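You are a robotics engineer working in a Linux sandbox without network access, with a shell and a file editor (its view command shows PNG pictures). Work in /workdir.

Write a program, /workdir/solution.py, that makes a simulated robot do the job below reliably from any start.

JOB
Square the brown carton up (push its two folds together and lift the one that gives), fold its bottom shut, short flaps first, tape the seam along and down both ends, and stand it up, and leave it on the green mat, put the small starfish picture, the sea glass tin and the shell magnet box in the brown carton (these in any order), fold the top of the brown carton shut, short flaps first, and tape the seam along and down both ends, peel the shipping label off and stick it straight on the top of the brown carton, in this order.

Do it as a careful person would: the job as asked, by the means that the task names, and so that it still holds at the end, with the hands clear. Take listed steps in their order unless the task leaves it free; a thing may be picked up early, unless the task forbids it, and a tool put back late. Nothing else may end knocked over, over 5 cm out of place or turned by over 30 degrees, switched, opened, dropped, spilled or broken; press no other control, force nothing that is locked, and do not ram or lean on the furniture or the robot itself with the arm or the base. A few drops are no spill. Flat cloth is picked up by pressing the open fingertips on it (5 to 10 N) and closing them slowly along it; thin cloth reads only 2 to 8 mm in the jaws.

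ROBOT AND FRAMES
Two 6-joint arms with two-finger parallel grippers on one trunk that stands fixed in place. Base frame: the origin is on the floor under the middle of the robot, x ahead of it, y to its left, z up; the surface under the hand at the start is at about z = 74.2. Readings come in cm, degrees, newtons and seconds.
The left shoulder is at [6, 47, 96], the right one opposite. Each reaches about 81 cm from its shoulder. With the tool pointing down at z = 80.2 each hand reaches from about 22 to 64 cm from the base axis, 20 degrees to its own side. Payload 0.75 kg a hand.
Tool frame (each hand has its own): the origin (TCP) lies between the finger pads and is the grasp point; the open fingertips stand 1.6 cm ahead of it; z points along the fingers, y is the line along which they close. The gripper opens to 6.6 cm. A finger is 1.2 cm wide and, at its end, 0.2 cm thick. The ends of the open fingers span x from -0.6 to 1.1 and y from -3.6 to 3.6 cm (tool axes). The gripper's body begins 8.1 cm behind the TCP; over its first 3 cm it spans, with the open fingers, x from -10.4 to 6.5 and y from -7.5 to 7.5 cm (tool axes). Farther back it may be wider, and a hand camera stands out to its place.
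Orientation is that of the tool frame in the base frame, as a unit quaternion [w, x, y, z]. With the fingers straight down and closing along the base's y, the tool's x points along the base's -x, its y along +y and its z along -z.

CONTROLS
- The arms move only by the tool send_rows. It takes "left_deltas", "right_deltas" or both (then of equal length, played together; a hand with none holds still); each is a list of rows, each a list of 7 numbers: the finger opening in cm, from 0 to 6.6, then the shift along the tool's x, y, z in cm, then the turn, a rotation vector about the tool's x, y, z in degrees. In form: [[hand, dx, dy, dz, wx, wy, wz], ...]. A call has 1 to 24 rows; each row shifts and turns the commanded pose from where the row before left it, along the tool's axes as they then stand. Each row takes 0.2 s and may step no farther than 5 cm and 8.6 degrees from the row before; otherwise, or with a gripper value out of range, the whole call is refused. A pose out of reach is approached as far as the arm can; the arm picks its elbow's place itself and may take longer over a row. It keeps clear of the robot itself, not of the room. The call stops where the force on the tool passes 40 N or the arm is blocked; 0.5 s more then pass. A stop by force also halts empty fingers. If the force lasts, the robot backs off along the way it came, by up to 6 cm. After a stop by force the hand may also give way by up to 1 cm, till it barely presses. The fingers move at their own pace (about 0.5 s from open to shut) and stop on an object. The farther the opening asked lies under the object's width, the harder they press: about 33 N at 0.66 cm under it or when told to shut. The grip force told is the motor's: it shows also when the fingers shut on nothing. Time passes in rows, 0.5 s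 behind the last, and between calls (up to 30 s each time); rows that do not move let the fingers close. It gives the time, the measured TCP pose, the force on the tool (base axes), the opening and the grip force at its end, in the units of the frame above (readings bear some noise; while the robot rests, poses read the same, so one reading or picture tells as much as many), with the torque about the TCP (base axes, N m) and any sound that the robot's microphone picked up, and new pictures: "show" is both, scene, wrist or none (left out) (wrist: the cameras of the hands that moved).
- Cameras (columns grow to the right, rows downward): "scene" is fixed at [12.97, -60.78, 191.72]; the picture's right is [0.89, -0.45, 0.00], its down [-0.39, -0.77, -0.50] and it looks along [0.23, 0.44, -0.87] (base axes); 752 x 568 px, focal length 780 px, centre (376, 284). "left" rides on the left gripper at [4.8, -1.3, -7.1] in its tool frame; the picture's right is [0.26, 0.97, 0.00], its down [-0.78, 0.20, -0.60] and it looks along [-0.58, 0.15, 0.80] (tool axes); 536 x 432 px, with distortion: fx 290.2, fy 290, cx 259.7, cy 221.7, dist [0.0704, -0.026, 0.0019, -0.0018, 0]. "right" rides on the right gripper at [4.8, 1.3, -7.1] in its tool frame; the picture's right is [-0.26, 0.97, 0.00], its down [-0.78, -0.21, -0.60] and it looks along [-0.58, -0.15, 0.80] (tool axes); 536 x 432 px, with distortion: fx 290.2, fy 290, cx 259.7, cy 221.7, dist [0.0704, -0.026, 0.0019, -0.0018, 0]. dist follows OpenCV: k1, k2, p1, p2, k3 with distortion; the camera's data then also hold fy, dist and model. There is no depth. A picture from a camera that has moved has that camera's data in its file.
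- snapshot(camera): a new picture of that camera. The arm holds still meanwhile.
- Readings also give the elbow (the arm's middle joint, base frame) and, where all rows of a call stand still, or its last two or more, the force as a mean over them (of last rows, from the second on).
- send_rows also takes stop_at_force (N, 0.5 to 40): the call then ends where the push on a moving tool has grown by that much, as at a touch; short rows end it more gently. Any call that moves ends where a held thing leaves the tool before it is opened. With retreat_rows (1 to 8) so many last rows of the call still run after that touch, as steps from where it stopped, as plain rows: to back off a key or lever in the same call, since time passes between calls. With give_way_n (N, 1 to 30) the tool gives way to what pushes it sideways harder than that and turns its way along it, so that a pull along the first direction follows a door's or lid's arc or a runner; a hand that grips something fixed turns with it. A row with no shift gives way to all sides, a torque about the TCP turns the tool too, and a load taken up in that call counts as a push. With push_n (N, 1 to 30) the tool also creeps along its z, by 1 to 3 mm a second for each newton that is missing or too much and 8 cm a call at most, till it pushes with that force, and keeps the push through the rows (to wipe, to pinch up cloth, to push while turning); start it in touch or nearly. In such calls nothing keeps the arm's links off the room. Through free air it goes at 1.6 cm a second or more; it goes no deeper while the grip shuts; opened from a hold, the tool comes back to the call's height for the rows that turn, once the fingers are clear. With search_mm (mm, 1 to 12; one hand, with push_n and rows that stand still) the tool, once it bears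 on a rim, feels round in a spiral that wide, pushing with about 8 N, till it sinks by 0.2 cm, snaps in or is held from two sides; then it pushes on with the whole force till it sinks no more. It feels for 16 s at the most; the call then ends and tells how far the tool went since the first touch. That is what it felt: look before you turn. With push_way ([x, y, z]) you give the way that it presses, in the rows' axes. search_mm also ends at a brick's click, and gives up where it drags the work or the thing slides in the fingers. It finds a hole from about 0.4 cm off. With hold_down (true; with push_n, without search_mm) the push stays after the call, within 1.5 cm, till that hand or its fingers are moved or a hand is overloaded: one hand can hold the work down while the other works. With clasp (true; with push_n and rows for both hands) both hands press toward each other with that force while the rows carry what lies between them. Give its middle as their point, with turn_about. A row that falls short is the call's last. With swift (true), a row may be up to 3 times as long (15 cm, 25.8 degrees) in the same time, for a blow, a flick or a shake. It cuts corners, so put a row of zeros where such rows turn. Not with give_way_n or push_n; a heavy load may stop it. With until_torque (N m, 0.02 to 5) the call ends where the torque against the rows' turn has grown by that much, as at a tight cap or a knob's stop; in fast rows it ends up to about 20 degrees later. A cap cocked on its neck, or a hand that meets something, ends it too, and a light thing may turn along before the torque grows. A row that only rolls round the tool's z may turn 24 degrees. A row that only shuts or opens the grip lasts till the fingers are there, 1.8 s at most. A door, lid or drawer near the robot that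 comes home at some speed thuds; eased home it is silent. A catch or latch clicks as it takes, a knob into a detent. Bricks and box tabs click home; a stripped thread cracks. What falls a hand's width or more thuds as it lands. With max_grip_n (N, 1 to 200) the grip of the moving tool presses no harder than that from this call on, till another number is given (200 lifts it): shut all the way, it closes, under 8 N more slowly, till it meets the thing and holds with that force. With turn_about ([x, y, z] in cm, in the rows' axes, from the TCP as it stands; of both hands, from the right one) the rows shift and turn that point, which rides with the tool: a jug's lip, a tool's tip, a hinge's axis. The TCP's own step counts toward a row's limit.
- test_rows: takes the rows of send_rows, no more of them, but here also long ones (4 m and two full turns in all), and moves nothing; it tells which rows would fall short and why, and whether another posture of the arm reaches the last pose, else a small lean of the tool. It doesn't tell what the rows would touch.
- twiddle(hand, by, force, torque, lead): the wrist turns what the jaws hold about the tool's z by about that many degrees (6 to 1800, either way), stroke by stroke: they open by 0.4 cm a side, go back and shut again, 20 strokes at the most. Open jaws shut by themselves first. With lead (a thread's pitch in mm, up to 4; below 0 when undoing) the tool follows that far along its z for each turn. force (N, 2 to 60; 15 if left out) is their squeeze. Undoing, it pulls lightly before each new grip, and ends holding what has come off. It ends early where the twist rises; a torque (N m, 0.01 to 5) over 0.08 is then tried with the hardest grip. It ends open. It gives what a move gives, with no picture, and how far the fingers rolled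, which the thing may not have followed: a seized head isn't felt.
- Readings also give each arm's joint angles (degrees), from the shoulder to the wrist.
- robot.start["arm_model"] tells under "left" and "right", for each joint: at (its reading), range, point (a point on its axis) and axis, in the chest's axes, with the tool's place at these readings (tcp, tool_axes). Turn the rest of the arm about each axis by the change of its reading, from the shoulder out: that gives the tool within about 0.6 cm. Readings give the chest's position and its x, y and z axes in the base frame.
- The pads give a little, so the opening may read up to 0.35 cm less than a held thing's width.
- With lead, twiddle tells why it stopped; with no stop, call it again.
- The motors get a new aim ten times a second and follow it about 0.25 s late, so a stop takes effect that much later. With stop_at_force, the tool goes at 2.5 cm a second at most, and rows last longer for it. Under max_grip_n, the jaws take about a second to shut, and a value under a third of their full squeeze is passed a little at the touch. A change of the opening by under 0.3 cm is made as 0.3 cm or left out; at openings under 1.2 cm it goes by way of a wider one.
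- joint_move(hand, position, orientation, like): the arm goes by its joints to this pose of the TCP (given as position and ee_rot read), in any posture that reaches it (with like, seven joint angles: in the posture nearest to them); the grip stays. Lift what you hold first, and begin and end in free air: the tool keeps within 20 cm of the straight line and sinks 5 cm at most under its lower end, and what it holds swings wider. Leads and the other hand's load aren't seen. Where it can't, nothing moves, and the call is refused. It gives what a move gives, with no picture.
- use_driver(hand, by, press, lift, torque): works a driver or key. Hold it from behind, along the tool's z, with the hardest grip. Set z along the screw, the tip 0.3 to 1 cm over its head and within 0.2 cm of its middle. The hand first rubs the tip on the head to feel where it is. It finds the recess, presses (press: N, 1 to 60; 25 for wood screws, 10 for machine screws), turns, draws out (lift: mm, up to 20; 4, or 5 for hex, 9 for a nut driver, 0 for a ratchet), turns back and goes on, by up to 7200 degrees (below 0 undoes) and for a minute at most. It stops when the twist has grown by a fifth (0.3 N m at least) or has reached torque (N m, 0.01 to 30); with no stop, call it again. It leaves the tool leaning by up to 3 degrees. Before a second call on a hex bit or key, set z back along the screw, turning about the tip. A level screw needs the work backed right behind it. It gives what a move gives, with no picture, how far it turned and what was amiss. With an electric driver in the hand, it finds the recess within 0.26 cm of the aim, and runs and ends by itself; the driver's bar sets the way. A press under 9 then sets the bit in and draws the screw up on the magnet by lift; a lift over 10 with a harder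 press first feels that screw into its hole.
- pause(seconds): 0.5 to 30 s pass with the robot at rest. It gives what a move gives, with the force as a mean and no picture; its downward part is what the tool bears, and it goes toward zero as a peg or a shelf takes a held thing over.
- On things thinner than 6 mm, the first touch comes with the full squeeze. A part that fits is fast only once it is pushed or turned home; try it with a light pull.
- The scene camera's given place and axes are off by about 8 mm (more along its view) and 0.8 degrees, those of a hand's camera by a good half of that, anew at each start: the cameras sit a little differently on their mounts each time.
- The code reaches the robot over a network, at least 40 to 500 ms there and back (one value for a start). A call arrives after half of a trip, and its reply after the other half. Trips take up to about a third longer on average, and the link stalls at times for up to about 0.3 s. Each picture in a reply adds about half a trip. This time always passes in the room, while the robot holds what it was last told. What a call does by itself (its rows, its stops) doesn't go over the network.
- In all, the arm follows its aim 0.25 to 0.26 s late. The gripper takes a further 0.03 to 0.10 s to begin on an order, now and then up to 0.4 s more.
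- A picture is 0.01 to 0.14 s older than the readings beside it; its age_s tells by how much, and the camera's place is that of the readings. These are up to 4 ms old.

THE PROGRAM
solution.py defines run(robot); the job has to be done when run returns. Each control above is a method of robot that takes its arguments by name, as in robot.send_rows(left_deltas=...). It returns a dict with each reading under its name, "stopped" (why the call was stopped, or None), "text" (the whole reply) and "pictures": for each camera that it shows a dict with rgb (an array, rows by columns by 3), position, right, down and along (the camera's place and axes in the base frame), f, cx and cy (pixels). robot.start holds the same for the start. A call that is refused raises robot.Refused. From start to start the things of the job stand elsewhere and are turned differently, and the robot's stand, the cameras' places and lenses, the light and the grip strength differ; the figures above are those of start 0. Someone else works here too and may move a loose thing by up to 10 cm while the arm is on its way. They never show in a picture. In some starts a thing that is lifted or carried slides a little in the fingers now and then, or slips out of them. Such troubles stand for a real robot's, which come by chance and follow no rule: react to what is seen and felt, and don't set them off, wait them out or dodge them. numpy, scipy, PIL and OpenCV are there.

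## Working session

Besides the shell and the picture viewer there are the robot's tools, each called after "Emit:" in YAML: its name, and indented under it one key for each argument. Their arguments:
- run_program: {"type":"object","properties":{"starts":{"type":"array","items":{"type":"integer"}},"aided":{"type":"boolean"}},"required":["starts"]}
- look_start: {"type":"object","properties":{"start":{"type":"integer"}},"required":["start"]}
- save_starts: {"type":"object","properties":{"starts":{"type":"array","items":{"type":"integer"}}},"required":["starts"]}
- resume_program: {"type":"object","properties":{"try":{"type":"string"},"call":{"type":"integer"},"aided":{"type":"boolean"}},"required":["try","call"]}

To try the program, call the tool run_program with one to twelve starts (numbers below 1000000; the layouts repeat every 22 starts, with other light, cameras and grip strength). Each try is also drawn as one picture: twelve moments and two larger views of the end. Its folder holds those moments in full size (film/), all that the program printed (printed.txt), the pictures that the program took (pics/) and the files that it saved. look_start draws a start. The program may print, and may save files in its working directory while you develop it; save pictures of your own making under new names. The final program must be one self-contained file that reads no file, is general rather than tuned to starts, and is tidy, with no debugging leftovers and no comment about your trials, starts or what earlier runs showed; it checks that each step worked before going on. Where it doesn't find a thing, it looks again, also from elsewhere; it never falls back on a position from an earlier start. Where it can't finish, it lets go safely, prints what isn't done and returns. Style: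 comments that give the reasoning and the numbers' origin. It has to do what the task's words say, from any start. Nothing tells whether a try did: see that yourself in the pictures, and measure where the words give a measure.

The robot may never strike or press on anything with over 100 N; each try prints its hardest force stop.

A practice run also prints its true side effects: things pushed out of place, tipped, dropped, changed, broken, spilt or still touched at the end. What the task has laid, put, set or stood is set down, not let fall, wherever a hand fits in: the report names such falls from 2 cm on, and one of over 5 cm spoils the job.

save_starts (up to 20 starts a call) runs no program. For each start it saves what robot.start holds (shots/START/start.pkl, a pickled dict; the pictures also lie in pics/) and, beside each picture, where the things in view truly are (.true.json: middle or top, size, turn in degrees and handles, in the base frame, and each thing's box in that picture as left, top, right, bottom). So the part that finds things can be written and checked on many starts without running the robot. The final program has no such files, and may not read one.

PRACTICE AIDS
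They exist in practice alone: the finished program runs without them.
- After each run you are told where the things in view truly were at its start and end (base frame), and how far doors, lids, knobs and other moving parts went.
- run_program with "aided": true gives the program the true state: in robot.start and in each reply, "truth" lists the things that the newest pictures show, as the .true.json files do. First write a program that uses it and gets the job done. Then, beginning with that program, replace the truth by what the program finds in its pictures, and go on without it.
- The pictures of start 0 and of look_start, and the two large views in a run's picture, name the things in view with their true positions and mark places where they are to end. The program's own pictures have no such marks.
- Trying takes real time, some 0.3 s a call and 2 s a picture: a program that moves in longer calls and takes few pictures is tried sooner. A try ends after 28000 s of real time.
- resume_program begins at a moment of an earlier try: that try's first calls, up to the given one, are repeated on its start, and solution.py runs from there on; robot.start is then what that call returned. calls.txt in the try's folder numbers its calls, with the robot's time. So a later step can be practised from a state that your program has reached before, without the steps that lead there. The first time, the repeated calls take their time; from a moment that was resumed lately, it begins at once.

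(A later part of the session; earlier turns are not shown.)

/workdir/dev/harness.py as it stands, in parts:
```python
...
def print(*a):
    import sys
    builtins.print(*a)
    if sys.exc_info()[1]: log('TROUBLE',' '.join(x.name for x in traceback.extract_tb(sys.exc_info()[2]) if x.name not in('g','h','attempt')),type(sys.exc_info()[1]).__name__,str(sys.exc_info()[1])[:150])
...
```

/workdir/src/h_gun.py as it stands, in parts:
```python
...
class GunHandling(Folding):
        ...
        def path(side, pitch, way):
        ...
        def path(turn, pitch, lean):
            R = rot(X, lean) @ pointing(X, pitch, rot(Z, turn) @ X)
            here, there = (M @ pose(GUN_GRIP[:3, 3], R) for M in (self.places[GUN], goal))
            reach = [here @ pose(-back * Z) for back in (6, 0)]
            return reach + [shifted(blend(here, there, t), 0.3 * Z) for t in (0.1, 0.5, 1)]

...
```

Emit:
run_program:
  starts: [0,3,20,26,45,58,77,92]
  aided: true

```text
start 0: the program ran to its end; ended at 329 s after 187 calls; force stops 2, the hardest at 44 N; side effects: none; picture: runs/088_start0/film.png
truly, at the start (base frame, cm): brown carton middle [41.6, -6.6, 74.4], turned -109.0 degrees; green mat top [42.8, -1.5, 74.2], turned -90.0 degrees; small starfish picture middle [30.9, 25.2, 75.6], turned -174.0 degrees; brown carton inside top [37.6, -5.3, 82.0], turned -109.0 degrees; sea glass tin middle [45.2, 34.5, 75.8], turned -127.0 degrees; shell magnet box middle [35.5, 41.8, 75.6], turned -58.0 degrees; shipping label middle [62.9, 25.7, 81.5], turned -67.0 degrees; brown carton left bottom flap middle [34.9, -0.7, 75.0], turned to 0.0 degrees (shut 90.0, open 0.0); brown carton front bottom flap middle [33.4, -3.9, 74.4], turned to 0.0 degrees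 (shut 90.0, open 0.0); brown carton left wall middle [42.7, -3.3, 75.0], turned to 2.0 degrees (shut 90.0, open 0.0); brown carton back bottom flap middle [28.6, -18.1, 75.3], turned to 0.0 degrees (shut 90.0, open 0.0); brown carton back wall middle [36.8, -20.8, 75.3], turned to 178.0 degrees (shut 90.0, open 0.0); brown carton left top flap middle [50.5, -5.9, 75.0], turned to 0.0 degrees (shut 90.0, open 0.0); brown carton front top flap middle [49.8, -9.4, 74.4], turned to 0.0 degrees (shut 90.0, open 0.0); brown carton right bottom flap middle [27.8, -21.5, 74.6], turned to -0.0 degrees (shut 90.0, open 0.0); brown carton right wall middle [35.6, -24.2, 74.6], turned to 2.0 degrees (shut 90.0, open 0.0)
truly, at the end (base frame, cm): brown carton middle [44.2, -0.3, 74.4], turned -107.0 degrees; green mat top [42.8, -1.5, 74.2], turned -90.0 degrees; small starfish picture middle [30.9, 25.2, 75.6], turned -174.0 degrees; brown carton inside top [40.2, 1.0, 82.0], turned -107.0 degrees; sea glass tin middle [45.2, 34.5, 75.8], turned -127.0 degrees; shell magnet box middle [35.5, 41.8, 75.6], turned -58.0 degrees; shipping label middle [62.9, 25.7, 81.5], turned -67.0 degrees; blue tape gun middle [41.8, -49.4, 78.9], turned 129.0 degrees; brown carton right top flap middle [46.6, -20.4, 74.6], turned to 0.0 degrees (shut 90.0, open 0.0); brown carton right wall middle [38.7, -17.9, 74.6], turned to 2.0 degrees (shut 90.0, open 0.0); brown carton back top flap middle [48.0, -17.1, 75.3], turned to 0.0 degrees (shut 90.0, open 0.0); brown carton back wall middle [39.7, -14.6, 75.3], turned to 178.0 degrees (shut 90.0, open 0.0); brown carton right bottom flap middle [30.8, -15.5, 74.6], turned to 0.0 degrees (shut 90.0, open 0.0)
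truly, parts that move: brown carton left bottom flap turns from 90 (shut) to 0 (open) degrees: 0 at the start, 0 to 0 on the way, 0 at the end; brown carton front bottom flap turns from 90 (shut) to 0 (open) degrees: 0 at the start, 0 to 0 on the way, 0 at the end; brown carton left wall turns from 90 (shut) to 0 (open) degrees: 2 at the start, 2 to 2 on the way, 2 at the end; brown carton back bottom flap turns from 90 (shut) to 0 (open) degrees: 0 at the start, 0 to 0 on the way, 0 at the end; brown carton back wall turns from 90 (shut) to 0 (open) degrees: 178 at the start, 178 to 178 on the way, 178 at the end; brown carton left top flap turns from 90 (shut) to 0 (open) degrees: 0 at the start, 0 to 0 on the way, 0 at the end; brown carton front top flap turns from 90 (shut) to 0 (open) degrees: 0 at the start, 0 to 0 on the way, 0 at the end; brown carton right bottom flap turns from 90 (shut) to 0 (open) degrees: -0 at the start, -0 to -0 on the way, 0 at the end
Trouble on the way to first: the arm was stopped: stopped in row 20 (right hand): the force on the tool passed its limit at 44 N (the readings are from after the stop); the commanded pose is now the measured one.
Trouble on the way to first: the arm was stopped: stopped in row 7 (right hand): the force on the tool passed its limit at 44 N (the readings are from after the stop); the commanded pose is now the measured one.
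Trouble on the way to first: the tape gun was not found.

start 3: the program ran to its end; ended at 394 s after 203 calls; force stops 2, the hardest at 47 N; side effects: none; picture: runs/088_start3/film.png
truly, at the start (base frame, cm): green mat top [42.8, -1.5, 74.2], turned -90.0 degrees; small starfish picture middle [28.0, 27.9, 75.6], turned 35.0 degrees; brown carton inside top [42.3, -1.4, 82.0], turned -112.0 degrees; sea glass tin middle [40.2, 39.9, 75.8], turned -37.0 degrees; shell magnet box middle [47.4, 26.9, 75.6], turned 166.0 degrees; shipping label middle [67.1, 25.9, 81.5], turned -105.0 degrees; brown carton back bottom flap middle [32.5, -13.5, 75.3], turned to 0.0 degrees (shut 90.0, open 0.0); brown carton right bottom flap middle [31.5, -16.9, 74.6], turned to -0.0 degrees (shut 90.0, open 0.0); brown carton front bottom flap middle [38.2, 0.3, 74.4], turned to 0.0 degrees (shut 90.0, open 0.0); brown carton left bottom flap middle [39.9, 3.4, 75.0], turned to 0.0 degrees (shut 90.0, open 0.0); brown carton back wall middle [40.4, -16.8, 75.3], turned to 178.0 degrees (shut 90.0, open 0.0); brown carton right wall middle [39.1, -20.1, 74.6], turned to 2.0 degrees (shut 90.0, open 0.0); brown carton left wall middle [47.5, 0.3, 75.0], turned to 2.0 degrees (shut 90.0, open 0.0); brown carton back top flap middle [48.4, -20.1, 75.3], turned to 0.0 degrees (shut 90.0, open 0.0); brown carton right top flap middle [46.7, -23.2, 74.6], turned to -0.0 degrees (shut 90.0, open 0.0); label feeder middle [69.6, 25.3, 77.7], turned -105.0 degrees
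truly, at the end (base frame, cm): brown carton middle [46.1, -3.0, 74.4], turned -112.0 degrees; green mat top [42.8, -1.5, 74.2], turned -90.0 degrees; small starfish picture middle [28.0, 27.9, 75.6], turned 35.0 degrees; brown carton inside top [42.3, -1.4, 82.0], turned -112.0 degrees; sea glass tin middle [40.2, 39.9, 75.8], turned -37.0 degrees; shell magnet box middle [47.4, 26.9, 75.6], turned 166.0 degrees; shipping label middle [67.1, 25.9, 81.5], turned -105.0 degrees; blue tape gun middle [48.7, -47.1, 78.9], turned 170.0 degrees; brown carton right top flap middle [46.7, -23.2, 74.6], turned to -0.0 degrees (shut 90.0, open 0.0); brown carton back top flap middle [48.4, -20.1, 75.3], turned to 0.0 degrees (shut 90.0, open 0.0); brown carton back wall middle [40.4, -16.8, 75.3], turned to 178.0 degrees (shut 90.0, open 0.0); brown carton back bottom flap middle [32.5, -13.5, 75.3], turned to 0.0 degrees (shut 90.0, open 0.0)
truly, parts that move: brown carton back bottom flap turns from 90 (shut) to 0 (open) degrees: 0 at the start, 0 to 0 on the way, 0 at the end; brown carton right bottom flap turns from 90 (shut) to 0 (open) degrees: -0 at the start, -0 to -0 on the way, -0 at the end; brown carton front bottom flap turns from 90 (shut) to 0 (open) degrees: 0 at the start, 0 to 0 on the way, 0 at the end; brown carton left bottom flap turns from 90 (shut) to 0 (open) degrees: 0 at the start, 0 to 0 on the way, 0 at the end; brown carton back wall turns from 90 (shut) to 0 (open) degrees: 178 at the start, 178 to 178 on the way, 178 at the end; brown carton right wall turns from 90 (shut) to 0 (open) degrees: 2 at the start, 2 to 2 on the way, 2 at the end; brown carton left wall turns from 90 (shut) to 0 (open) degrees: 2 at the start, 2 to 2 on the way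, 2 at the end; brown carton back top flap turns from 90 (shut) to 0 (open) degrees: 0 at the start, 0 to 0 on the way, 0 at the end
Trouble on the way to first: the arm was stopped: stopped in row 22 (right hand): the force on the tool passed its limit at 47 N (the readings are from after the stop); the commanded pose is now the measured one.
Trouble on the way to first: the arm was stopped: stopped in row 7 (right hand): the force on the tool passed its limit at 46 N (the readings are from after the stop); the commanded pose is now the measured one.
Trouble on the way to first: the tape gun was not found.

start 20: the program ran to its end; ended at 338 s after 184 calls; force stops 2, the hardest at 49 N; side effects: none; picture: runs/088_start20/film.png
truly, at the start (base frame, cm): brown carton middle [41.9, -2.5, 74.4], turned -98.0 degrees; green mat top [42.8, -1.5, 74.2], turned -90.0 degrees; small starfish picture middle [33.6, 28.9, 75.6], turned -126.0 degrees; brown carton inside top [37.7, -1.9, 82.0], turned -98.0 degrees; sea glass tin middle [54.5, 40.9, 75.8], turned -74.0 degrees; shell magnet box middle [41.3, 41.0, 75.6], turned -76.0 degrees; shipping label middle [55.4, 28.6, 81.5], turned -97.0 degrees; brown carton front bottom flap middle [33.3, -1.2, 74.4], turned to 0.0 degrees (shut 90.0, open 0.0); brown carton left bottom flap middle [34.2, 2.2, 75.0], turned to 0.0 degrees (shut 90.0, open 0.0); brown carton back bottom flap middle [31.2, -16.1, 75.3], turned to 0.0 degrees (shut 90.0, open 0.0); brown carton left wall middle [42.4, 1.0, 75.0], turned to 2.0 degrees (shut 90.0, open 0.0); brown carton back wall middle [39.7, -17.3, 75.3], turned to 178.0 degrees (shut 90.0, open 0.0); brown carton front top flap middle [50.4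, -3.7, 74.4], turned to 0.0 degrees (shut 90.0, open 0.0); brown carton left top flap middle [50.6, -0.2, 75.0], turned to 0.0 degrees (shut 90.0, open 0.0); brown carton back top flap middle [48.3, -18.6, 75.3], turned to 0.0 degrees (shut 90.0, open 0.0); label feeder middle [58.0, 28.3, 77.7], turned -97.0 degrees
truly, at the end (base frame, cm): brown carton middle [41.9, -2.5, 74.4], turned -98.0 degrees; green mat top [42.8, -1.5, 74.2], turned -90.0 degrees; small starfish picture middle [33.6, 28.9, 75.6], turned -126.0 degrees; brown carton inside top [37.7, -1.9, 82.0], turned -98.0 degrees; sea glass tin middle [54.5, 40.9, 75.8], turned -74.0 degrees; shell magnet box middle [41.3, 41.0, 75.6], turned -76.0 degrees; shipping label middle [55.4, 28.6, 81.5], turned -97.0 degrees; blue tape gun middle [43.9, -38.6, 76.9], turned -180.0 degrees; brown carton right wall middle [39.2, -20.8, 74.6], turned to 2.0 degrees (shut 90.0, open 0.0); brown carton right top flap middle [47.4, -22.0, 74.6], turned to -0.0 degrees (shut 90.0, open 0.0); brown carton right bottom flap middle [31.0, -19.6, 74.6], turned to -0.0 degrees (shut 90.0, open 0.0); brown carton back wall middle [39.7, -17.3, 75.3], turned to 178.0 degrees (shut 90.0, open 0.0); brown carton back top flap middle [48.3, -18.6, 75.3], turned to 0.0 degrees (shut 90.0, open 0.0); brown carton back bottom flap middle [31.2, -16.1, 75.3], turned to 0.0 degrees (shut 90.0, open 0.0)
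truly, parts that move: brown carton front bottom flap turns from 90 (shut) to 0 (open) degrees: 0 at the start, 0 to 0 on the way, 0 at the end; brown carton left bottom flap turns from 90 (shut) to 0 (open) degrees: 0 at the start, 0 to 0 on the way, 0 at the end; brown carton back bottom flap turns from 90 (shut) to 0 (open) degrees: 0 at the start, 0 to 0 on the way, 0 at the end; brown carton left wall turns from 90 (shut) to 0 (open) degrees: 2 at the start, 2 to 2 on the way, 2 at the end; brown carton back wall turns from 90 (shut) to 0 (open) degrees: 178 at the start, 178 to 178 on the way, 178 at the end; brown carton front top flap turns from 90 (shut) to 0 (open) degrees: 0 at the start, 0 to 0 on the way, 0 at the end; brown carton left top flap turns from 90 (shut) to 0 (open) degrees: 0 at the start, 0 to 0 on the way, 0 at the end; brown carton back top flap turns from 90 (shut) to 0 (open) degrees: 0 at the start, 0 to 0 on the way, 0 at the end
Trouble on the way to first: the arm was stopped: stopped in row 22 (right hand): the force on the tool passed its limit at 49 N (the readings are from after the stop); the commanded pose is now the measured one.
Trouble on the way to first: the right hand lost its hold.
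Trouble on the way to first: the arm was stopped: stopped in row 8 (right hand): the force on the tool passed its limit at 45 N (the readings are from after the stop); the commanded pose is now the measured one.

start 26: the program ran to its end; ended at 314 s after 175 calls; force stops 3, the hardest at 43 N; side effects: none; picture: runs/088_start26/film.png
truly, at the start (base frame, cm): brown carton middle [47.9, 6.5, 74.4], turned -98.0 degrees; green mat top [42.8, -1.5, 74.2], turned -90.0 degrees; small starfish picture middle [35.3, 29.3, 75.6], turned 162.0 degrees; brown carton inside top [43.7, 7.1, 82.0], turned -98.0 degrees; sea glass tin middle [27.9, 41.2, 75.8], turned -70.0 degrees; shell magnet box middle [38.1, 39.6, 75.6], turned -152.0 degrees; shipping label middle [51.8, 29.3, 81.5], turned -79.0 degrees; brown carton back bottom flap middle [37.1, -7.1, 75.3], turned to 0.0 degrees (shut 90.0, open 0.0); brown carton front bottom flap middle [39.3, 7.7, 74.4], turned to 0.0 degrees (shut 90.0, open 0.0); brown carton right bottom flap middle [37.0, -10.6, 74.6], turned to -0.0 degrees (shut 90.0, open 0.0); brown carton left bottom flap middle [40.2, 11.2, 75.0], turned to 0.0 degrees (shut 90.0, open 0.0); brown carton back wall middle [45.7, -8.4, 75.3], turned to 178.0 degrees (shut 90.0, open 0.0); label feeder middle [54.4, 29.8, 77.7], turned -79.0 degrees; brown carton right wall middle [45.2, -11.9, 74.6], turned to 2.0 degrees (shut 90.0, open 0.0); brown carton left wall middle [48.4, 9.9, 75.0], turned to 2.0 degrees (shut 90.0, open 0.0); brown carton back top flap middle [54.2, -9.6, 75.3], turned to 0.0 degrees (shut 90.0, open 0.0)
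truly, at the end (base frame, cm): brown carton middle [47.9, 6.5, 74.4], turned -98.0 degrees; green mat top [42.8, -1.5, 74.2], turned -90.0 degrees; small starfish picture middle [35.3, 29.3, 75.6], turned 162.0 degrees; brown carton inside top [43.7, 7.1, 82.0], turned -98.0 degrees; sea glass tin middle [27.9, 41.2, 75.8], turned -70.0 degrees; shell magnet box middle [38.1, 39.6, 75.6], turned -152.0 degrees; shipping label middle [51.8, 29.3, 81.5], turned -79.0 degrees; blue tape gun middle [46.6, -43.0, 78.9], turned -171.0 degrees; brown carton right wall middle [45.2, -11.9, 74.6], turned to 2.0 degrees (shut 90.0, open 0.0); brown carton right bottom flap middle [37.0, -10.6, 74.6], turned to -0.0 degrees (shut 90.0, open 0.0)
truly, parts that move: brown carton back bottom flap turns from 90 (shut) to 0 (open) degrees: 0 at the start, 0 to 0 on the way, 0 at the end; brown carton front bottom flap turns from 90 (shut) to 0 (open) degrees: 0 at the start, 0 to 0 on the way, 0 at the end; brown carton right bottom flap turns from 90 (shut) to 0 (open) degrees: -0 at the start, -0 to -0 on the way, -0 at the end; brown carton left bottom flap turns from 90 (shut) to 0 (open) degrees: 0 at the start, 0 to 0 on the way, 0 at the end; brown carton back wall turns from 90 (shut) to 0 (open) degrees: 178 at the start, 178 to 178 on the way, 178 at the end; brown carton right wall turns from 90 (shut) to 0 (open) degrees: 2 at the start, 2 to 2 on the way, 2 at the end; brown carton left wall turns from 90 (shut) to 0 (open) degrees: 2 at the start, 2 to 2 on the way, 2 at the end; brown carton back top flap turns from 90 (shut) to 0 (open) degrees: 0 at the start, 0 to 0 on the way, 0 at the end
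Trouble on the way to first: the arm was stopped: stopped in row 17 (right hand): the force on the tool passed its limit at 40 N (the readings are from after the stop); the commanded pose is now the measured one.
Trouble on the way to first: the arm was stopped: stopped in row 4 (right hand): the force on the tool passed its limit at 43 N (the readings are from after the stop); the commanded pose is now the measured one.
Trouble on the way to first: the arm was stopped: stopped in row 21 (right hand): the force on the tool passed its limit at 41 N (the readings are from after the stop); the commanded pose is now the measured one.

start 45: the program ran to its end; ended at 410 s after 197 calls; force stops 2, the hardest at 49 N; side effects: none; picture: runs/088_start45/film.png
truly, at the start (base frame, cm): green mat top [42.8, -1.5, 74.2], turned -90.0 degrees; small starfish picture middle [38.2, 24.7, 75.7], turned 41.0 degrees; brown carton inside top [42.4, -3.4, 82.0], turned -98.0 degrees; shell magnet box middle [48.2, 39.5, 75.6], turned 144.0 degrees; shipping label middle [64.7, 28.0, 81.5], turned -97.0 degrees; brown carton front bottom flap middle [38.0, -2.7, 74.4], turned to 0.0 degrees (shut 90.0, open 0.0); brown carton left bottom flap middle [38.9, 0.7, 75.0], turned to 0.0 degrees (shut 90.0, open 0.0); brown carton back bottom flap middle [35.9, -17.6, 75.3], turned to 0.0 degrees (shut 90.0, open 0.0); brown carton right bottom flap middle [35.8, -21.1, 74.6], turned to -0.0 degrees (shut 90.0, open 0.0); label feeder middle [67.3, 27.7, 77.7], turned -97.0 degrees; brown carton left wall middle [47.1, -0.5, 75.0], turned to 2.0 degrees (shut 90.0, open 0.0); brown carton back wall middle [44.4, -18.8, 75.3], turned to 178.0 degrees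 (shut 90.0, open 0.0); brown carton right wall middle [43.9, -22.3, 74.6], turned to 2.0 degrees (shut 90.0, open 0.0); brown carton left top flap middle [55.2, -1.7, 75.0], turned to 0.0 degrees (shut 90.0, open 0.0); brown carton front top flap middle [55.1, -5.2, 74.4], turned to 0.0 degrees (shut 90.0, open 0.0); brown carton back top flap middle [53.0, -20.1, 75.3], turned to 0.0 degrees (shut 90.0, open 0.0)
truly, at the end (base frame, cm): brown carton middle [47.0, -3.3, 74.4], turned -100.0 degrees; green mat top [42.8, -1.5, 74.2], turned -90.0 degrees; small starfish picture middle [38.2, 24.7, 75.7], turned 41.0 degrees; sea glass tin middle [32.6, 38.0, 75.8], turned 125.0 degrees; shell magnet box middle [48.2, 39.5, 75.6], turned 144.0 degrees; shipping label middle [64.7, 28.0, 81.5], turned -97.0 degrees; blue tape gun middle [50.8, -48.4, 78.9], turned 136.0 degrees; brown carton right top flap middle [51.8, -23.0, 74.6], turned to -0.0 degrees (shut 90.0, open 0.0); brown carton right wall middle [43.7, -21.6, 74.6], turned to 2.0 degrees (shut 90.0, open 0.0); brown carton back top flap middle [52.8, -19.6, 75.3], turned to 0.0 degrees (shut 90.0, open 0.0); brown carton back wall middle [44.3, -18.1, 75.3], turned to 178.0 degrees (shut 90.0, open 0.0); brown carton right bottom flap middle [35.6, -20.0, 74.6], turned to -0.0 degrees (shut 90.0, open 0.0)
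truly, parts that move: brown carton front bottom flap turns from 90 (shut) to 0 (open) degrees: 0 at the start, 0 to 0 on the way, 0 at the end; brown carton left bottom flap turns from 90 (shut) to 0 (open) degrees: 0 at the start, 0 to 0 on the way, 0 at the end; brown carton back bottom flap turns from 90 (shut) to 0 (open) degrees: 0 at the start, 0 to 0 on the way, 0 at the end; brown carton right bottom flap turns from 90 (shut) to 0 (open) degrees: -0 at the start, -0 to -0 on the way, -0 at the end; brown carton left wall turns from 90 (shut) to 0 (open) degrees: 2 at the start, 2 to 2 on the way, 2 at the end; brown carton back wall turns from 90 (shut) to 0 (open) degrees: 178 at the start, 178 to 178 on the way, 178 at the end; brown carton right wall turns from 90 (shut) to 0 (open) degrees: 2 at the start, 2 to 2 on the way, 2 at the end; brown carton left top flap turns from 90 (shut) to 0 (open) degrees: 0 at the start, 0 to 0 on the way, 0 at the end
Trouble on the way to first: the arm was stopped: stopped in row 6 (right hand): the force on the tool passed its limit at 46 N (the readings are from after the stop); the commanded pose is now the measured one.
Trouble on the way to first: the arm was stopped: stopped in row 4 (right hand): the force on the tool passed its limit at 49 N (the readings are from after the stop); the commanded pose is now the measured one.
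Trouble on the way to first: the tape gun was not found.

start 58: the program ran to its end; ended at 355 s after 173 calls; force stops 3, the hardest at 66 N; side effects: none; picture: runs/088_start58/film.png
truly, at the start (base frame, cm): green mat top [42.8, -1.5, 74.2], turned -90.0 degrees; small starfish picture middle [26.0, 40.8, 75.6], turned 90.0 degrees; brown carton inside top [35.6, -3.1, 82.0], turned -93.0 degrees; sea glass tin middle [29.5, 30.0, 75.8], turned -157.0 degrees; shell magnet box middle [58.7, 40.2, 75.6], turned -13.0 degrees; shipping label middle [58.2, 28.5, 81.5], turned -95.0 degrees; label feeder middle [60.8, 28.2, 77.7], turned -95.0 degrees; brown carton left bottom flap middle [31.8, 0.6, 75.0], turned to 0.0 degrees (shut 90.0, open 0.0); brown carton front bottom flap middle [31.2, -2.9, 74.4], turned to 0.0 degrees (shut 90.0, open 0.0); brown carton left wall middle [40.0, 0.2, 75.0], turned to 2.0 degrees (shut 90.0, open 0.0); brown carton back bottom flap middle [30.5, -17.9, 75.3], turned to 0.0 degrees (shut 90.0, open 0.0); brown carton back wall middle [39.1, -18.3, 75.3], turned to 178.0 degrees (shut 90.0, open 0.0); brown carton right bottom flap middle [30.7, -21.4, 74.6], turned to -0.0 degrees (shut 90.0, open 0.0); brown carton left top flap middle [48.2, -0.2, 75.0], turned to 0.0 degrees (shut 90.0, open 0.0); brown carton front top flap middle [48.5, -3.7, 74.4], turned to 0.0 degrees (shut 90.0, open 0.0); brown carton right wall middle [39.0, -21.8, 74.6], turned to 2.0 degrees (shut 90.0, open 0.0)
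truly, at the end (base frame, cm): brown carton middle [39.8, -3.3, 74.4], turned -93.0 degrees; green mat top [42.8, -1.5, 74.2], turned -90.0 degrees; small starfish picture middle [26.0, 40.8, 75.6], turned 90.0 degrees; brown carton inside top [35.6, -3.1, 82.0], turned -93.0 degrees; sea glass tin middle [29.5, 30.0, 75.8], turned -157.0 degrees; shell magnet box middle [58.7, 40.2, 75.6], turned -13.0 degrees; shipping label middle [58.2, 28.5, 81.5], turned -95.0 degrees; blue tape gun middle [50.7, -36.9, 78.9], turned -167.0 degrees; brown carton right wall middle [39.0, -21.8, 74.6], turned to 2.0 degrees (shut 90.0, open 0.0); brown carton right top flap middle [47.2, -22.2, 74.6], turned to -0.0 degrees (shut 90.0, open 0.0); brown carton right bottom flap middle [30.7, -21.4, 74.6], turned to -0.0 degrees (shut 90.0, open 0.0); brown carton back wall middle [39.1, -18.3, 75.3], turned to 178.0 degrees (shut 90.0, open 0.0); brown carton back top flap middle [47.8, -18.7, 75.3], turned to 0.0 degrees (shut 90.0, open 0.0); brown carton back bottom flap middle [30.5, -17.9, 75.3], turned to 0.0 degrees (shut 90.0, open 0.0)
truly, parts that move: brown carton left bottom flap turns from 90 (shut) to 0 (open) degrees: 0 at the start, 0 to 0 on the way, 0 at the end; brown carton front bottom flap turns from 90 (shut) to 0 (open) degrees: 0 at the start, 0 to 0 on the way, 0 at the end; brown carton left wall turns from 90 (shut) to 0 (open) degrees: 2 at the start, 2 to 2 on the way, 2 at the end; brown carton back bottom flap turns from 90 (shut) to 0 (open) degrees: 0 at the start, 0 to 0 on the way, 0 at the end; brown carton back wall turns from 90 (shut) to 0 (open) degrees: 178 at the start, 178 to 178 on the way, 178 at the end; brown carton right bottom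 flap turns from 90 (shut) to 0 (open) degrees: -0 at the start, -0 to -0 on the way, -0 at the end; brown carton left top flap turns from 90 (shut) to 0 (open) degrees: 0 at the start, 0 to 0 on the way, 0 at the end; brown carton front top flap turns from 90 (shut) to 0 (open) degrees: 0 at the start, 0 to 0 on the way, 0 at the end
Trouble on the way to first: the arm was stopped: stopped in row 22 (right hand): the force on the tool passed its limit at 47 N (the readings are from after the stop); the commanded pose is now the measured one.
Trouble on the way to first: the arm was stopped: stopped in row 5 (right hand): the force on the tool passed its limit at 47 N (the readings are from after the stop); the commanded pose is now the measured one.
Trouble on the way to first: the arm was stopped: stopped in row 7 (right hand): the force on the tool passed its limit at 66 N (the readings are from after the stop); the commanded pose is now the measured one.

start 77: the program ran to its end; ended at 671 s after 357 calls; force stops 0; side effects: order gun on the floor; picture: runs/088_start77/film.png
truly, at the start (base frame, cm): brown carton middle [46.2, -2.1, 74.4], turned -84.0 degrees; green mat top [47.8, -6.5, 74.2], turned -90.0 degrees; small starfish picture middle [49.4, 43.0, 75.6], turned -138.0 degrees; brown carton inside top [42.0, -2.6, 82.0], turned -84.0 degrees; sea glass tin middle [40.4, 26.8, 75.8], turned -147.0 degrees; shell magnet box middle [51.3, 27.5, 75.6], turned -33.0 degrees; shipping label middle [62.7, 25.6, 81.5], turned -68.0 degrees; brown carton left bottom flap middle [37.6, 0.5, 75.0], turned to 0.0 degrees (shut 90.0, open 0.0); brown carton front bottom flap middle [37.6, -3.0, 74.4], turned to 0.0 degrees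 (shut 90.0, open 0.0); brown carton back bottom flap middle [39.2, -17.9, 75.3], turned to 0.0 degrees (shut 90.0, open 0.0); brown carton left wall middle [45.8, 1.4, 75.0], turned to 2.0 degrees (shut 90.0, open 0.0); brown carton right bottom flap middle [40.0, -21.4, 74.6], turned to -0.0 degrees (shut 90.0, open 0.0); brown carton back wall middle [47.8, -17.0, 75.3], turned to 178.0 degrees (shut 90.0, open 0.0); brown carton left top flap middle [54.0, 2.3, 75.0], turned to 0.0 degrees (shut 90.0, open 0.0); label feeder middle [65.1, 26.6, 77.7], turned -68.0 degrees; brown carton right wall middle [48.2, -20.5, 74.6], turned to 2.0 degrees (shut 90.0, open 0.0)
truly, at the end (base frame, cm): brown carton middle [46.2, -2.1, 74.4], turned -84.0 degrees; green mat top [47.8, -6.5, 74.2], turned -90.0 degrees; small starfish picture middle [49.4, 43.0, 75.6], turned -138.0 degrees; brown carton inside top [42.0, -2.6, 82.0], turned -84.0 degrees; sea glass tin middle [40.4, 26.8, 75.8], turned -147.0 degrees; shell magnet box middle [51.3, 27.5, 75.6], turned -33.0 degrees; shipping label middle [62.7, 25.6, 81.5], turned -68.0 degrees; brown carton right wall middle [48.2, -20.5, 74.6], turned to 2.0 degrees (shut 90.0, open 0.0); brown carton right bottom flap middle [40.0, -21.4, 74.6], turned to -0.0 degrees (shut 90.0, open 0.0); brown carton right top flap middle [56.3, -19.6, 74.6], turned to -0.0 degrees (shut 90.0, open 0.0); brown carton back wall middle [47.8, -17.0, 75.3], turned to 178.0 degrees (shut 90.0, open 0.0); brown carton back bottom flap middle [39.2, -17.9, 75.3], turned to 0.0 degrees (shut 90.0, open 0.0)
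truly, parts that move: brown carton left bottom flap turns from 90 (shut) to 0 (open) degrees: 0 at the start, 0 to 0 on the way, 0 at the end; brown carton front bottom flap turns from 90 (shut) to 0 (open) degrees: 0 at the start, 0 to 0 on the way, 0 at the end; brown carton back bottom flap turns from 90 (shut) to 0 (open) degrees: 0 at the start, 0 to 0 on the way, 0 at the end; brown carton left wall turns from 90 (shut) to 0 (open) degrees: 2 at the start, 2 to 2 on the way, 2 at the end; brown carton right bottom flap turns from 90 (shut) to 0 (open) degrees: -0 at the start, -0 to -0 on the way, -0 at the end; brown carton back wall turns from 90 (shut) to 0 (open) degrees: 178 at the start, 178 to 178 on the way, 178 at the end; brown carton left top flap turns from 90 (shut) to 0 (open) degrees: 0 at the start, 0 to 0 on the way, 0 at the end; brown carton right wall turns from 90 (shut) to 0 (open) degrees: 2 at the start, 2 to 2 on the way, 2 at the end
Trouble on the way to clear: the tape gun was not found.
Trouble on the way to clear: the tape gun was not found.
Trouble on the way to clear: the tape gun was not found.

start 92: the program ran to its end; ended at 367 s after 187 calls; force stops 3, the hardest at 62 N; side effects: none; picture: runs/088_start92/film.png
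truly, at the start (base frame, cm): brown carton middle [47.9, 6.5, 74.4], turned -98.0 degrees; green mat top [42.8, -1.5, 74.2], turned -90.0 degrees; small starfish picture middle [35.3, 29.3, 75.6], turned 162.0 degrees; brown carton inside top [43.7, 7.1, 82.0], turned -98.0 degrees; sea glass tin middle [27.9, 41.2, 75.8], turned -70.0 degrees; shell magnet box middle [38.1, 39.6, 75.6], turned -152.0 degrees; shipping label middle [51.8, 29.3, 81.5], turned -79.0 degrees; brown carton back bottom flap middle [37.1, -7.1, 75.3], turned to 0.0 degrees (shut 90.0, open 0.0); brown carton front bottom flap middle [39.3, 7.7, 74.4], turned to 0.0 degrees (shut 90.0, open 0.0); brown carton left bottom flap middle [40.2, 11.2, 75.0], turned to 0.0 degrees (shut 90.0, open 0.0); brown carton back wall middle [45.7, -8.4, 75.3], turned to 178.0 degrees (shut 90.0, open 0.0); brown carton left wall middle [48.4, 9.9, 75.0], turned to 2.0 degrees (shut 90.0, open 0.0); brown carton back top flap middle [54.2, -9.6, 75.3], turned to 0.0 degrees (shut 90.0, open 0.0); brown carton front top flap middle [56.4, 5.2, 74.4], turned to 0.0 degrees (shut 90.0, open 0.0); brown carton left top flap middle [56.6, 8.7, 75.0], turned to 0.0 degrees (shut 90.0, open 0.0); label feeder middle [54.4, 29.8, 77.7], turned -79.0 degrees
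truly, at the end (base frame, cm): brown carton middle [47.9, 6.5, 74.4], turned -98.0 degrees; green mat top [42.8, -1.5, 74.2], turned -90.0 degrees; small starfish picture middle [35.3, 29.3, 75.6], turned 162.0 degrees; brown carton inside top [43.7, 7.1, 82.0], turned -98.0 degrees; sea glass tin middle [27.9, 41.2, 75.8], turned -70.0 degrees; shell magnet box middle [38.1, 39.6, 75.6], turned -152.0 degrees; shipping label middle [51.8, 29.3, 81.5], turned -79.0 degrees; blue tape gun middle [46.9, -44.1, 78.9], turned 167.0 degrees; brown carton right wall middle [45.2, -11.9, 74.6], turned to 2.0 degrees (shut 90.0, open 0.0); brown carton right top flap middle [53.3, -13.0, 74.6], turned to -0.0 degrees (shut 90.0, open 0.0); brown carton right bottom flap middle [37.0, -10.6, 74.6], turned to -0.0 degrees (shut 90.0, open 0.0); brown carton back wall middle [45.7, -8.4, 75.3], turned to 178.0 degrees (shut 90.0, open 0.0); brown carton back top flap middle [54.2, -9.6, 75.3], turned to 0.0 degrees (shut 90.0, open 0.0)
truly, parts that move: brown carton back bottom flap turns from 90 (shut) to 0 (open) degrees: 0 at the start, 0 to 0 on the way, 0 at the end; brown carton front bottom flap turns from 90 (shut) to 0 (open) degrees: 0 at the start, 0 to 0 on the way, 0 at the end; brown carton left bottom flap turns from 90 (shut) to 0 (open) degrees: 0 at the start, 0 to 0 on the way, 0 at the end; brown carton back wall turns from 90 (shut) to 0 (open) degrees: 178 at the start, 178 to 178 on the way, 178 at the end; brown carton left wall turns from 90 (shut) to 0 (open) degrees: 2 at the start, 2 to 2 on the way, 2 at the end; brown carton back top flap turns from 90 (shut) to 0 (open) degrees: 0 at the start, 0 to 0 on the way, 0 at the end; brown carton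 front top flap turns from 90 (shut) to 0 (open) degrees: 0 at the start, 0 to 0 on the way, 0 at the end; brown carton left top flap turns from 90 (shut) to 0 (open) degrees: 0 at the start, 0 to 0 on the way, 0 at the end
Trouble on the way to first: the arm was stopped: stopped in row 22 (right hand): the force on the tool passed its limit at 41 N (the readings are from after the stop); the commanded pose is now the measured one.
Trouble on the way to first: the arm was stopped: stopped in row 8 (right hand): the force on the tool passed its limit at 43 N (the readings are from after the stop); the commanded pose is now the measured one.
Trouble on the way to first: the arm was stopped: stopped in row 7 (right hand): the force on the tool passed its limit at 62 N (the readings are from after the stop); the commanded pose is now the measured one.
```

```bash
cd /workdir; for s in 0 77; do sed -n '/== first/,$p' runs/088_start$s/log.txt | grep -v "^    T" | awk '/ r\[/{n++; if(n<12) next} {print}' | head -12 | cut -c1-200; echo; done; python3 - <<'E'
import cv2,numpy as np,glob,os
ims=[]
for s,k in ((0,2),(3,2),(77,4)):
    ps=sorted(glob.glob(f'/workdir/runs/088_start{s}/pics/*.png'),key=lambda p:int(os.path.basename(p).split('_')[0]))
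    print([os.path.basename(p)[:-4] for p in ps][15:26])
E
```

```text
== first call 67 t 128
   spot tape gun 0.97 [ 48.  -40.6] 26 err [-0.5 -0. ] 1
   TRUTH survey {'centre': [48.5, -40.6, 76.9], 'yaw': np.float64(25.767465152361932), 'tilt': 0, 'handles': [[40.8, -46.2, 76.9]]}
89  r[ 37.9 -47.5  76.3] e[0. 0. 0.] F[0 0 1] g5.00
90  r[ 37.8 -47.5  76.2] e[-0.   0.1 -0. ] F[-2 -2  4] g2.17
91  r[ 45.6 -43.8  99.5] e[-0.2 -0.2 -0.5] F[-4  0 -5] g2.18
92  r[ 50.5 -45.1 103.9] e[-0.1 -0.  -0.4] F[-5  0 -6] g2.17
93  r[ 42.4 -44.2  99.9] e[-0.   0.1  0.3] F[4 0 4] g2.17
94 STOP stopped in row 20 (right hand): the force on the tool passed its limit at 44 N (the readings are from after the stop); the command
94  r[ 30.6 -42.5  90. ] e[ 4.4 -1.   5.7] F[ 0 -1 -2] g2.27
96  r[ 39.4 -43.4  90.5] e[-0.  -0.   0.3] F[-3  0 -5] g2.25
97  r[ 39.4 -43.5  90.6] e[ 0.  -0.1  0.4] F[-2  1  0] g4.96

== first call 70 t 155
   spot tape gun 0.95 [ 51.2 -46.1] 29 err [-0.3  0. ] 1
   TRUTH survey {'centre': [51.5, -46.1, 76.9], 'yaw': np.float64(27.749651703346885), 'tilt': 0, 'handles': [[44.0, -52.0, 76.9]]}
94  r[ 41.5 -53.4  76.4] e[0.2 0.  0.2] F[ 0 -1  1] g4.99
96  r[ 41.2 -53.3  76.1] e[-0.1  0.1 -0.1] F[ 1 -1  3] g2.18
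97  r[ 48.7 -49.4  99.4] e[-0.3 -0.3 -0.5] F[-4  0 -5] g2.18
98  r[ 51.3 -46.5 103.9] e[-0.1 -0.1 -0.4] F[-4  0 -5] g2.18
99  r[ 42.4 -44.3  99.5] e[ 0.  -0.  -0.2] F[ 4  0 -3] g2.18
100  r[ 26.3 -41.4  84.2] e[ 0.1  0.1 -0.2] F[ 0  0 -3] g2.18
101  r[ 24.3 -41.   76.3] e[ 0.3  0.1 -0. ] F[ 2  0 -3] g2.18
103  r[ 33.5 -39.4  76.1] e[-2.6 -0.1 -0.4] F[-32  -3   4] g2.18
104 !! heard: thud, thud

['087_scene', '090_right', '117_scene', '129_scene', '132_right', '157_scene', '169_scene', '172_right', '175_scene', '178_right', '181_right']
['095_right', '103_scene', '105_scene', '108_right', '131_scene', '144_scene', '147_right', '175_scene', '187_scene', '190_right', '193_scene']
['092_scene', '094_scene', '097_right', '128_scene', '133_scene', '136_right', '140_scene', '143_right', '146_right', '150_right', '153_right']
```

View /workdir/runs/088_start3/film.png

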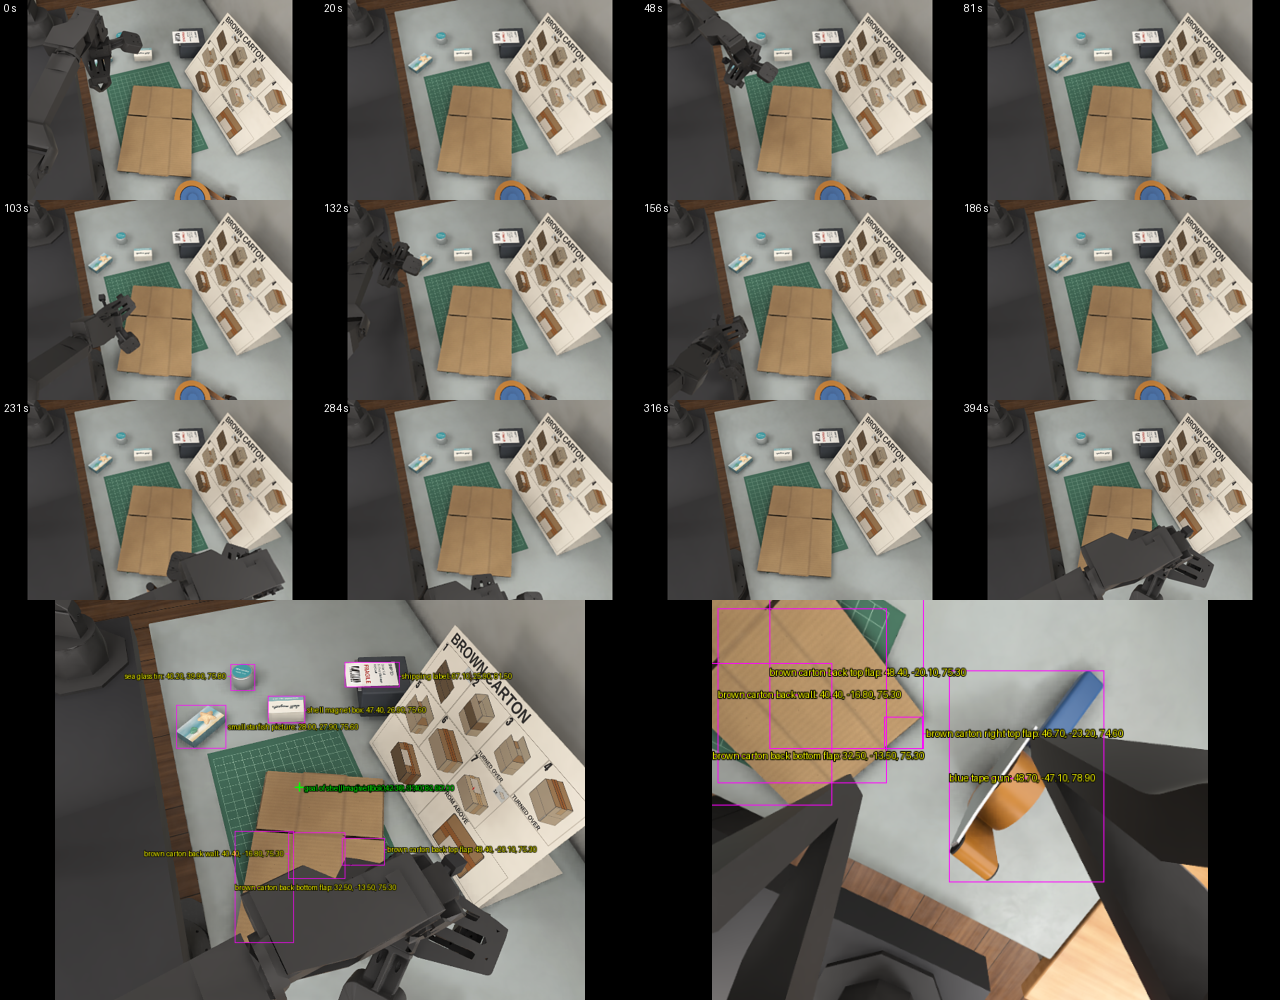

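```bash
cd /workdir && ls tmp/final_087.py tmp/src_087 && cp tmp/final_087.py solution.py && cmp solution.py runs/087_start98/solution.py && echo same && wc solution.py && ls runs | tail -25
```

```text
tmp/final_087.py

tmp/src_087:
a_geom.py
b_arm.py
c_view.py
d_things.py
e_calib.py
f_sight.py
g_square.py
h_close.py
h_gun.py
h_tape.py
i_turn.py
j_load.py
k_label.py
l_job.py
z_run.py
same
  2310  15099 118669 solution.py
085_start97
086_start20
086_start92
086_start93
086_start96
087_start100
087_start101
087_start102
087_start103
087_start104
087_start105
087_start106
087_start107
087_start108
087_start109
087_start98
087_start99
088_start0
088_start20
088_start26
088_start3
088_start45
088_start58
088_start77
088_start92
```

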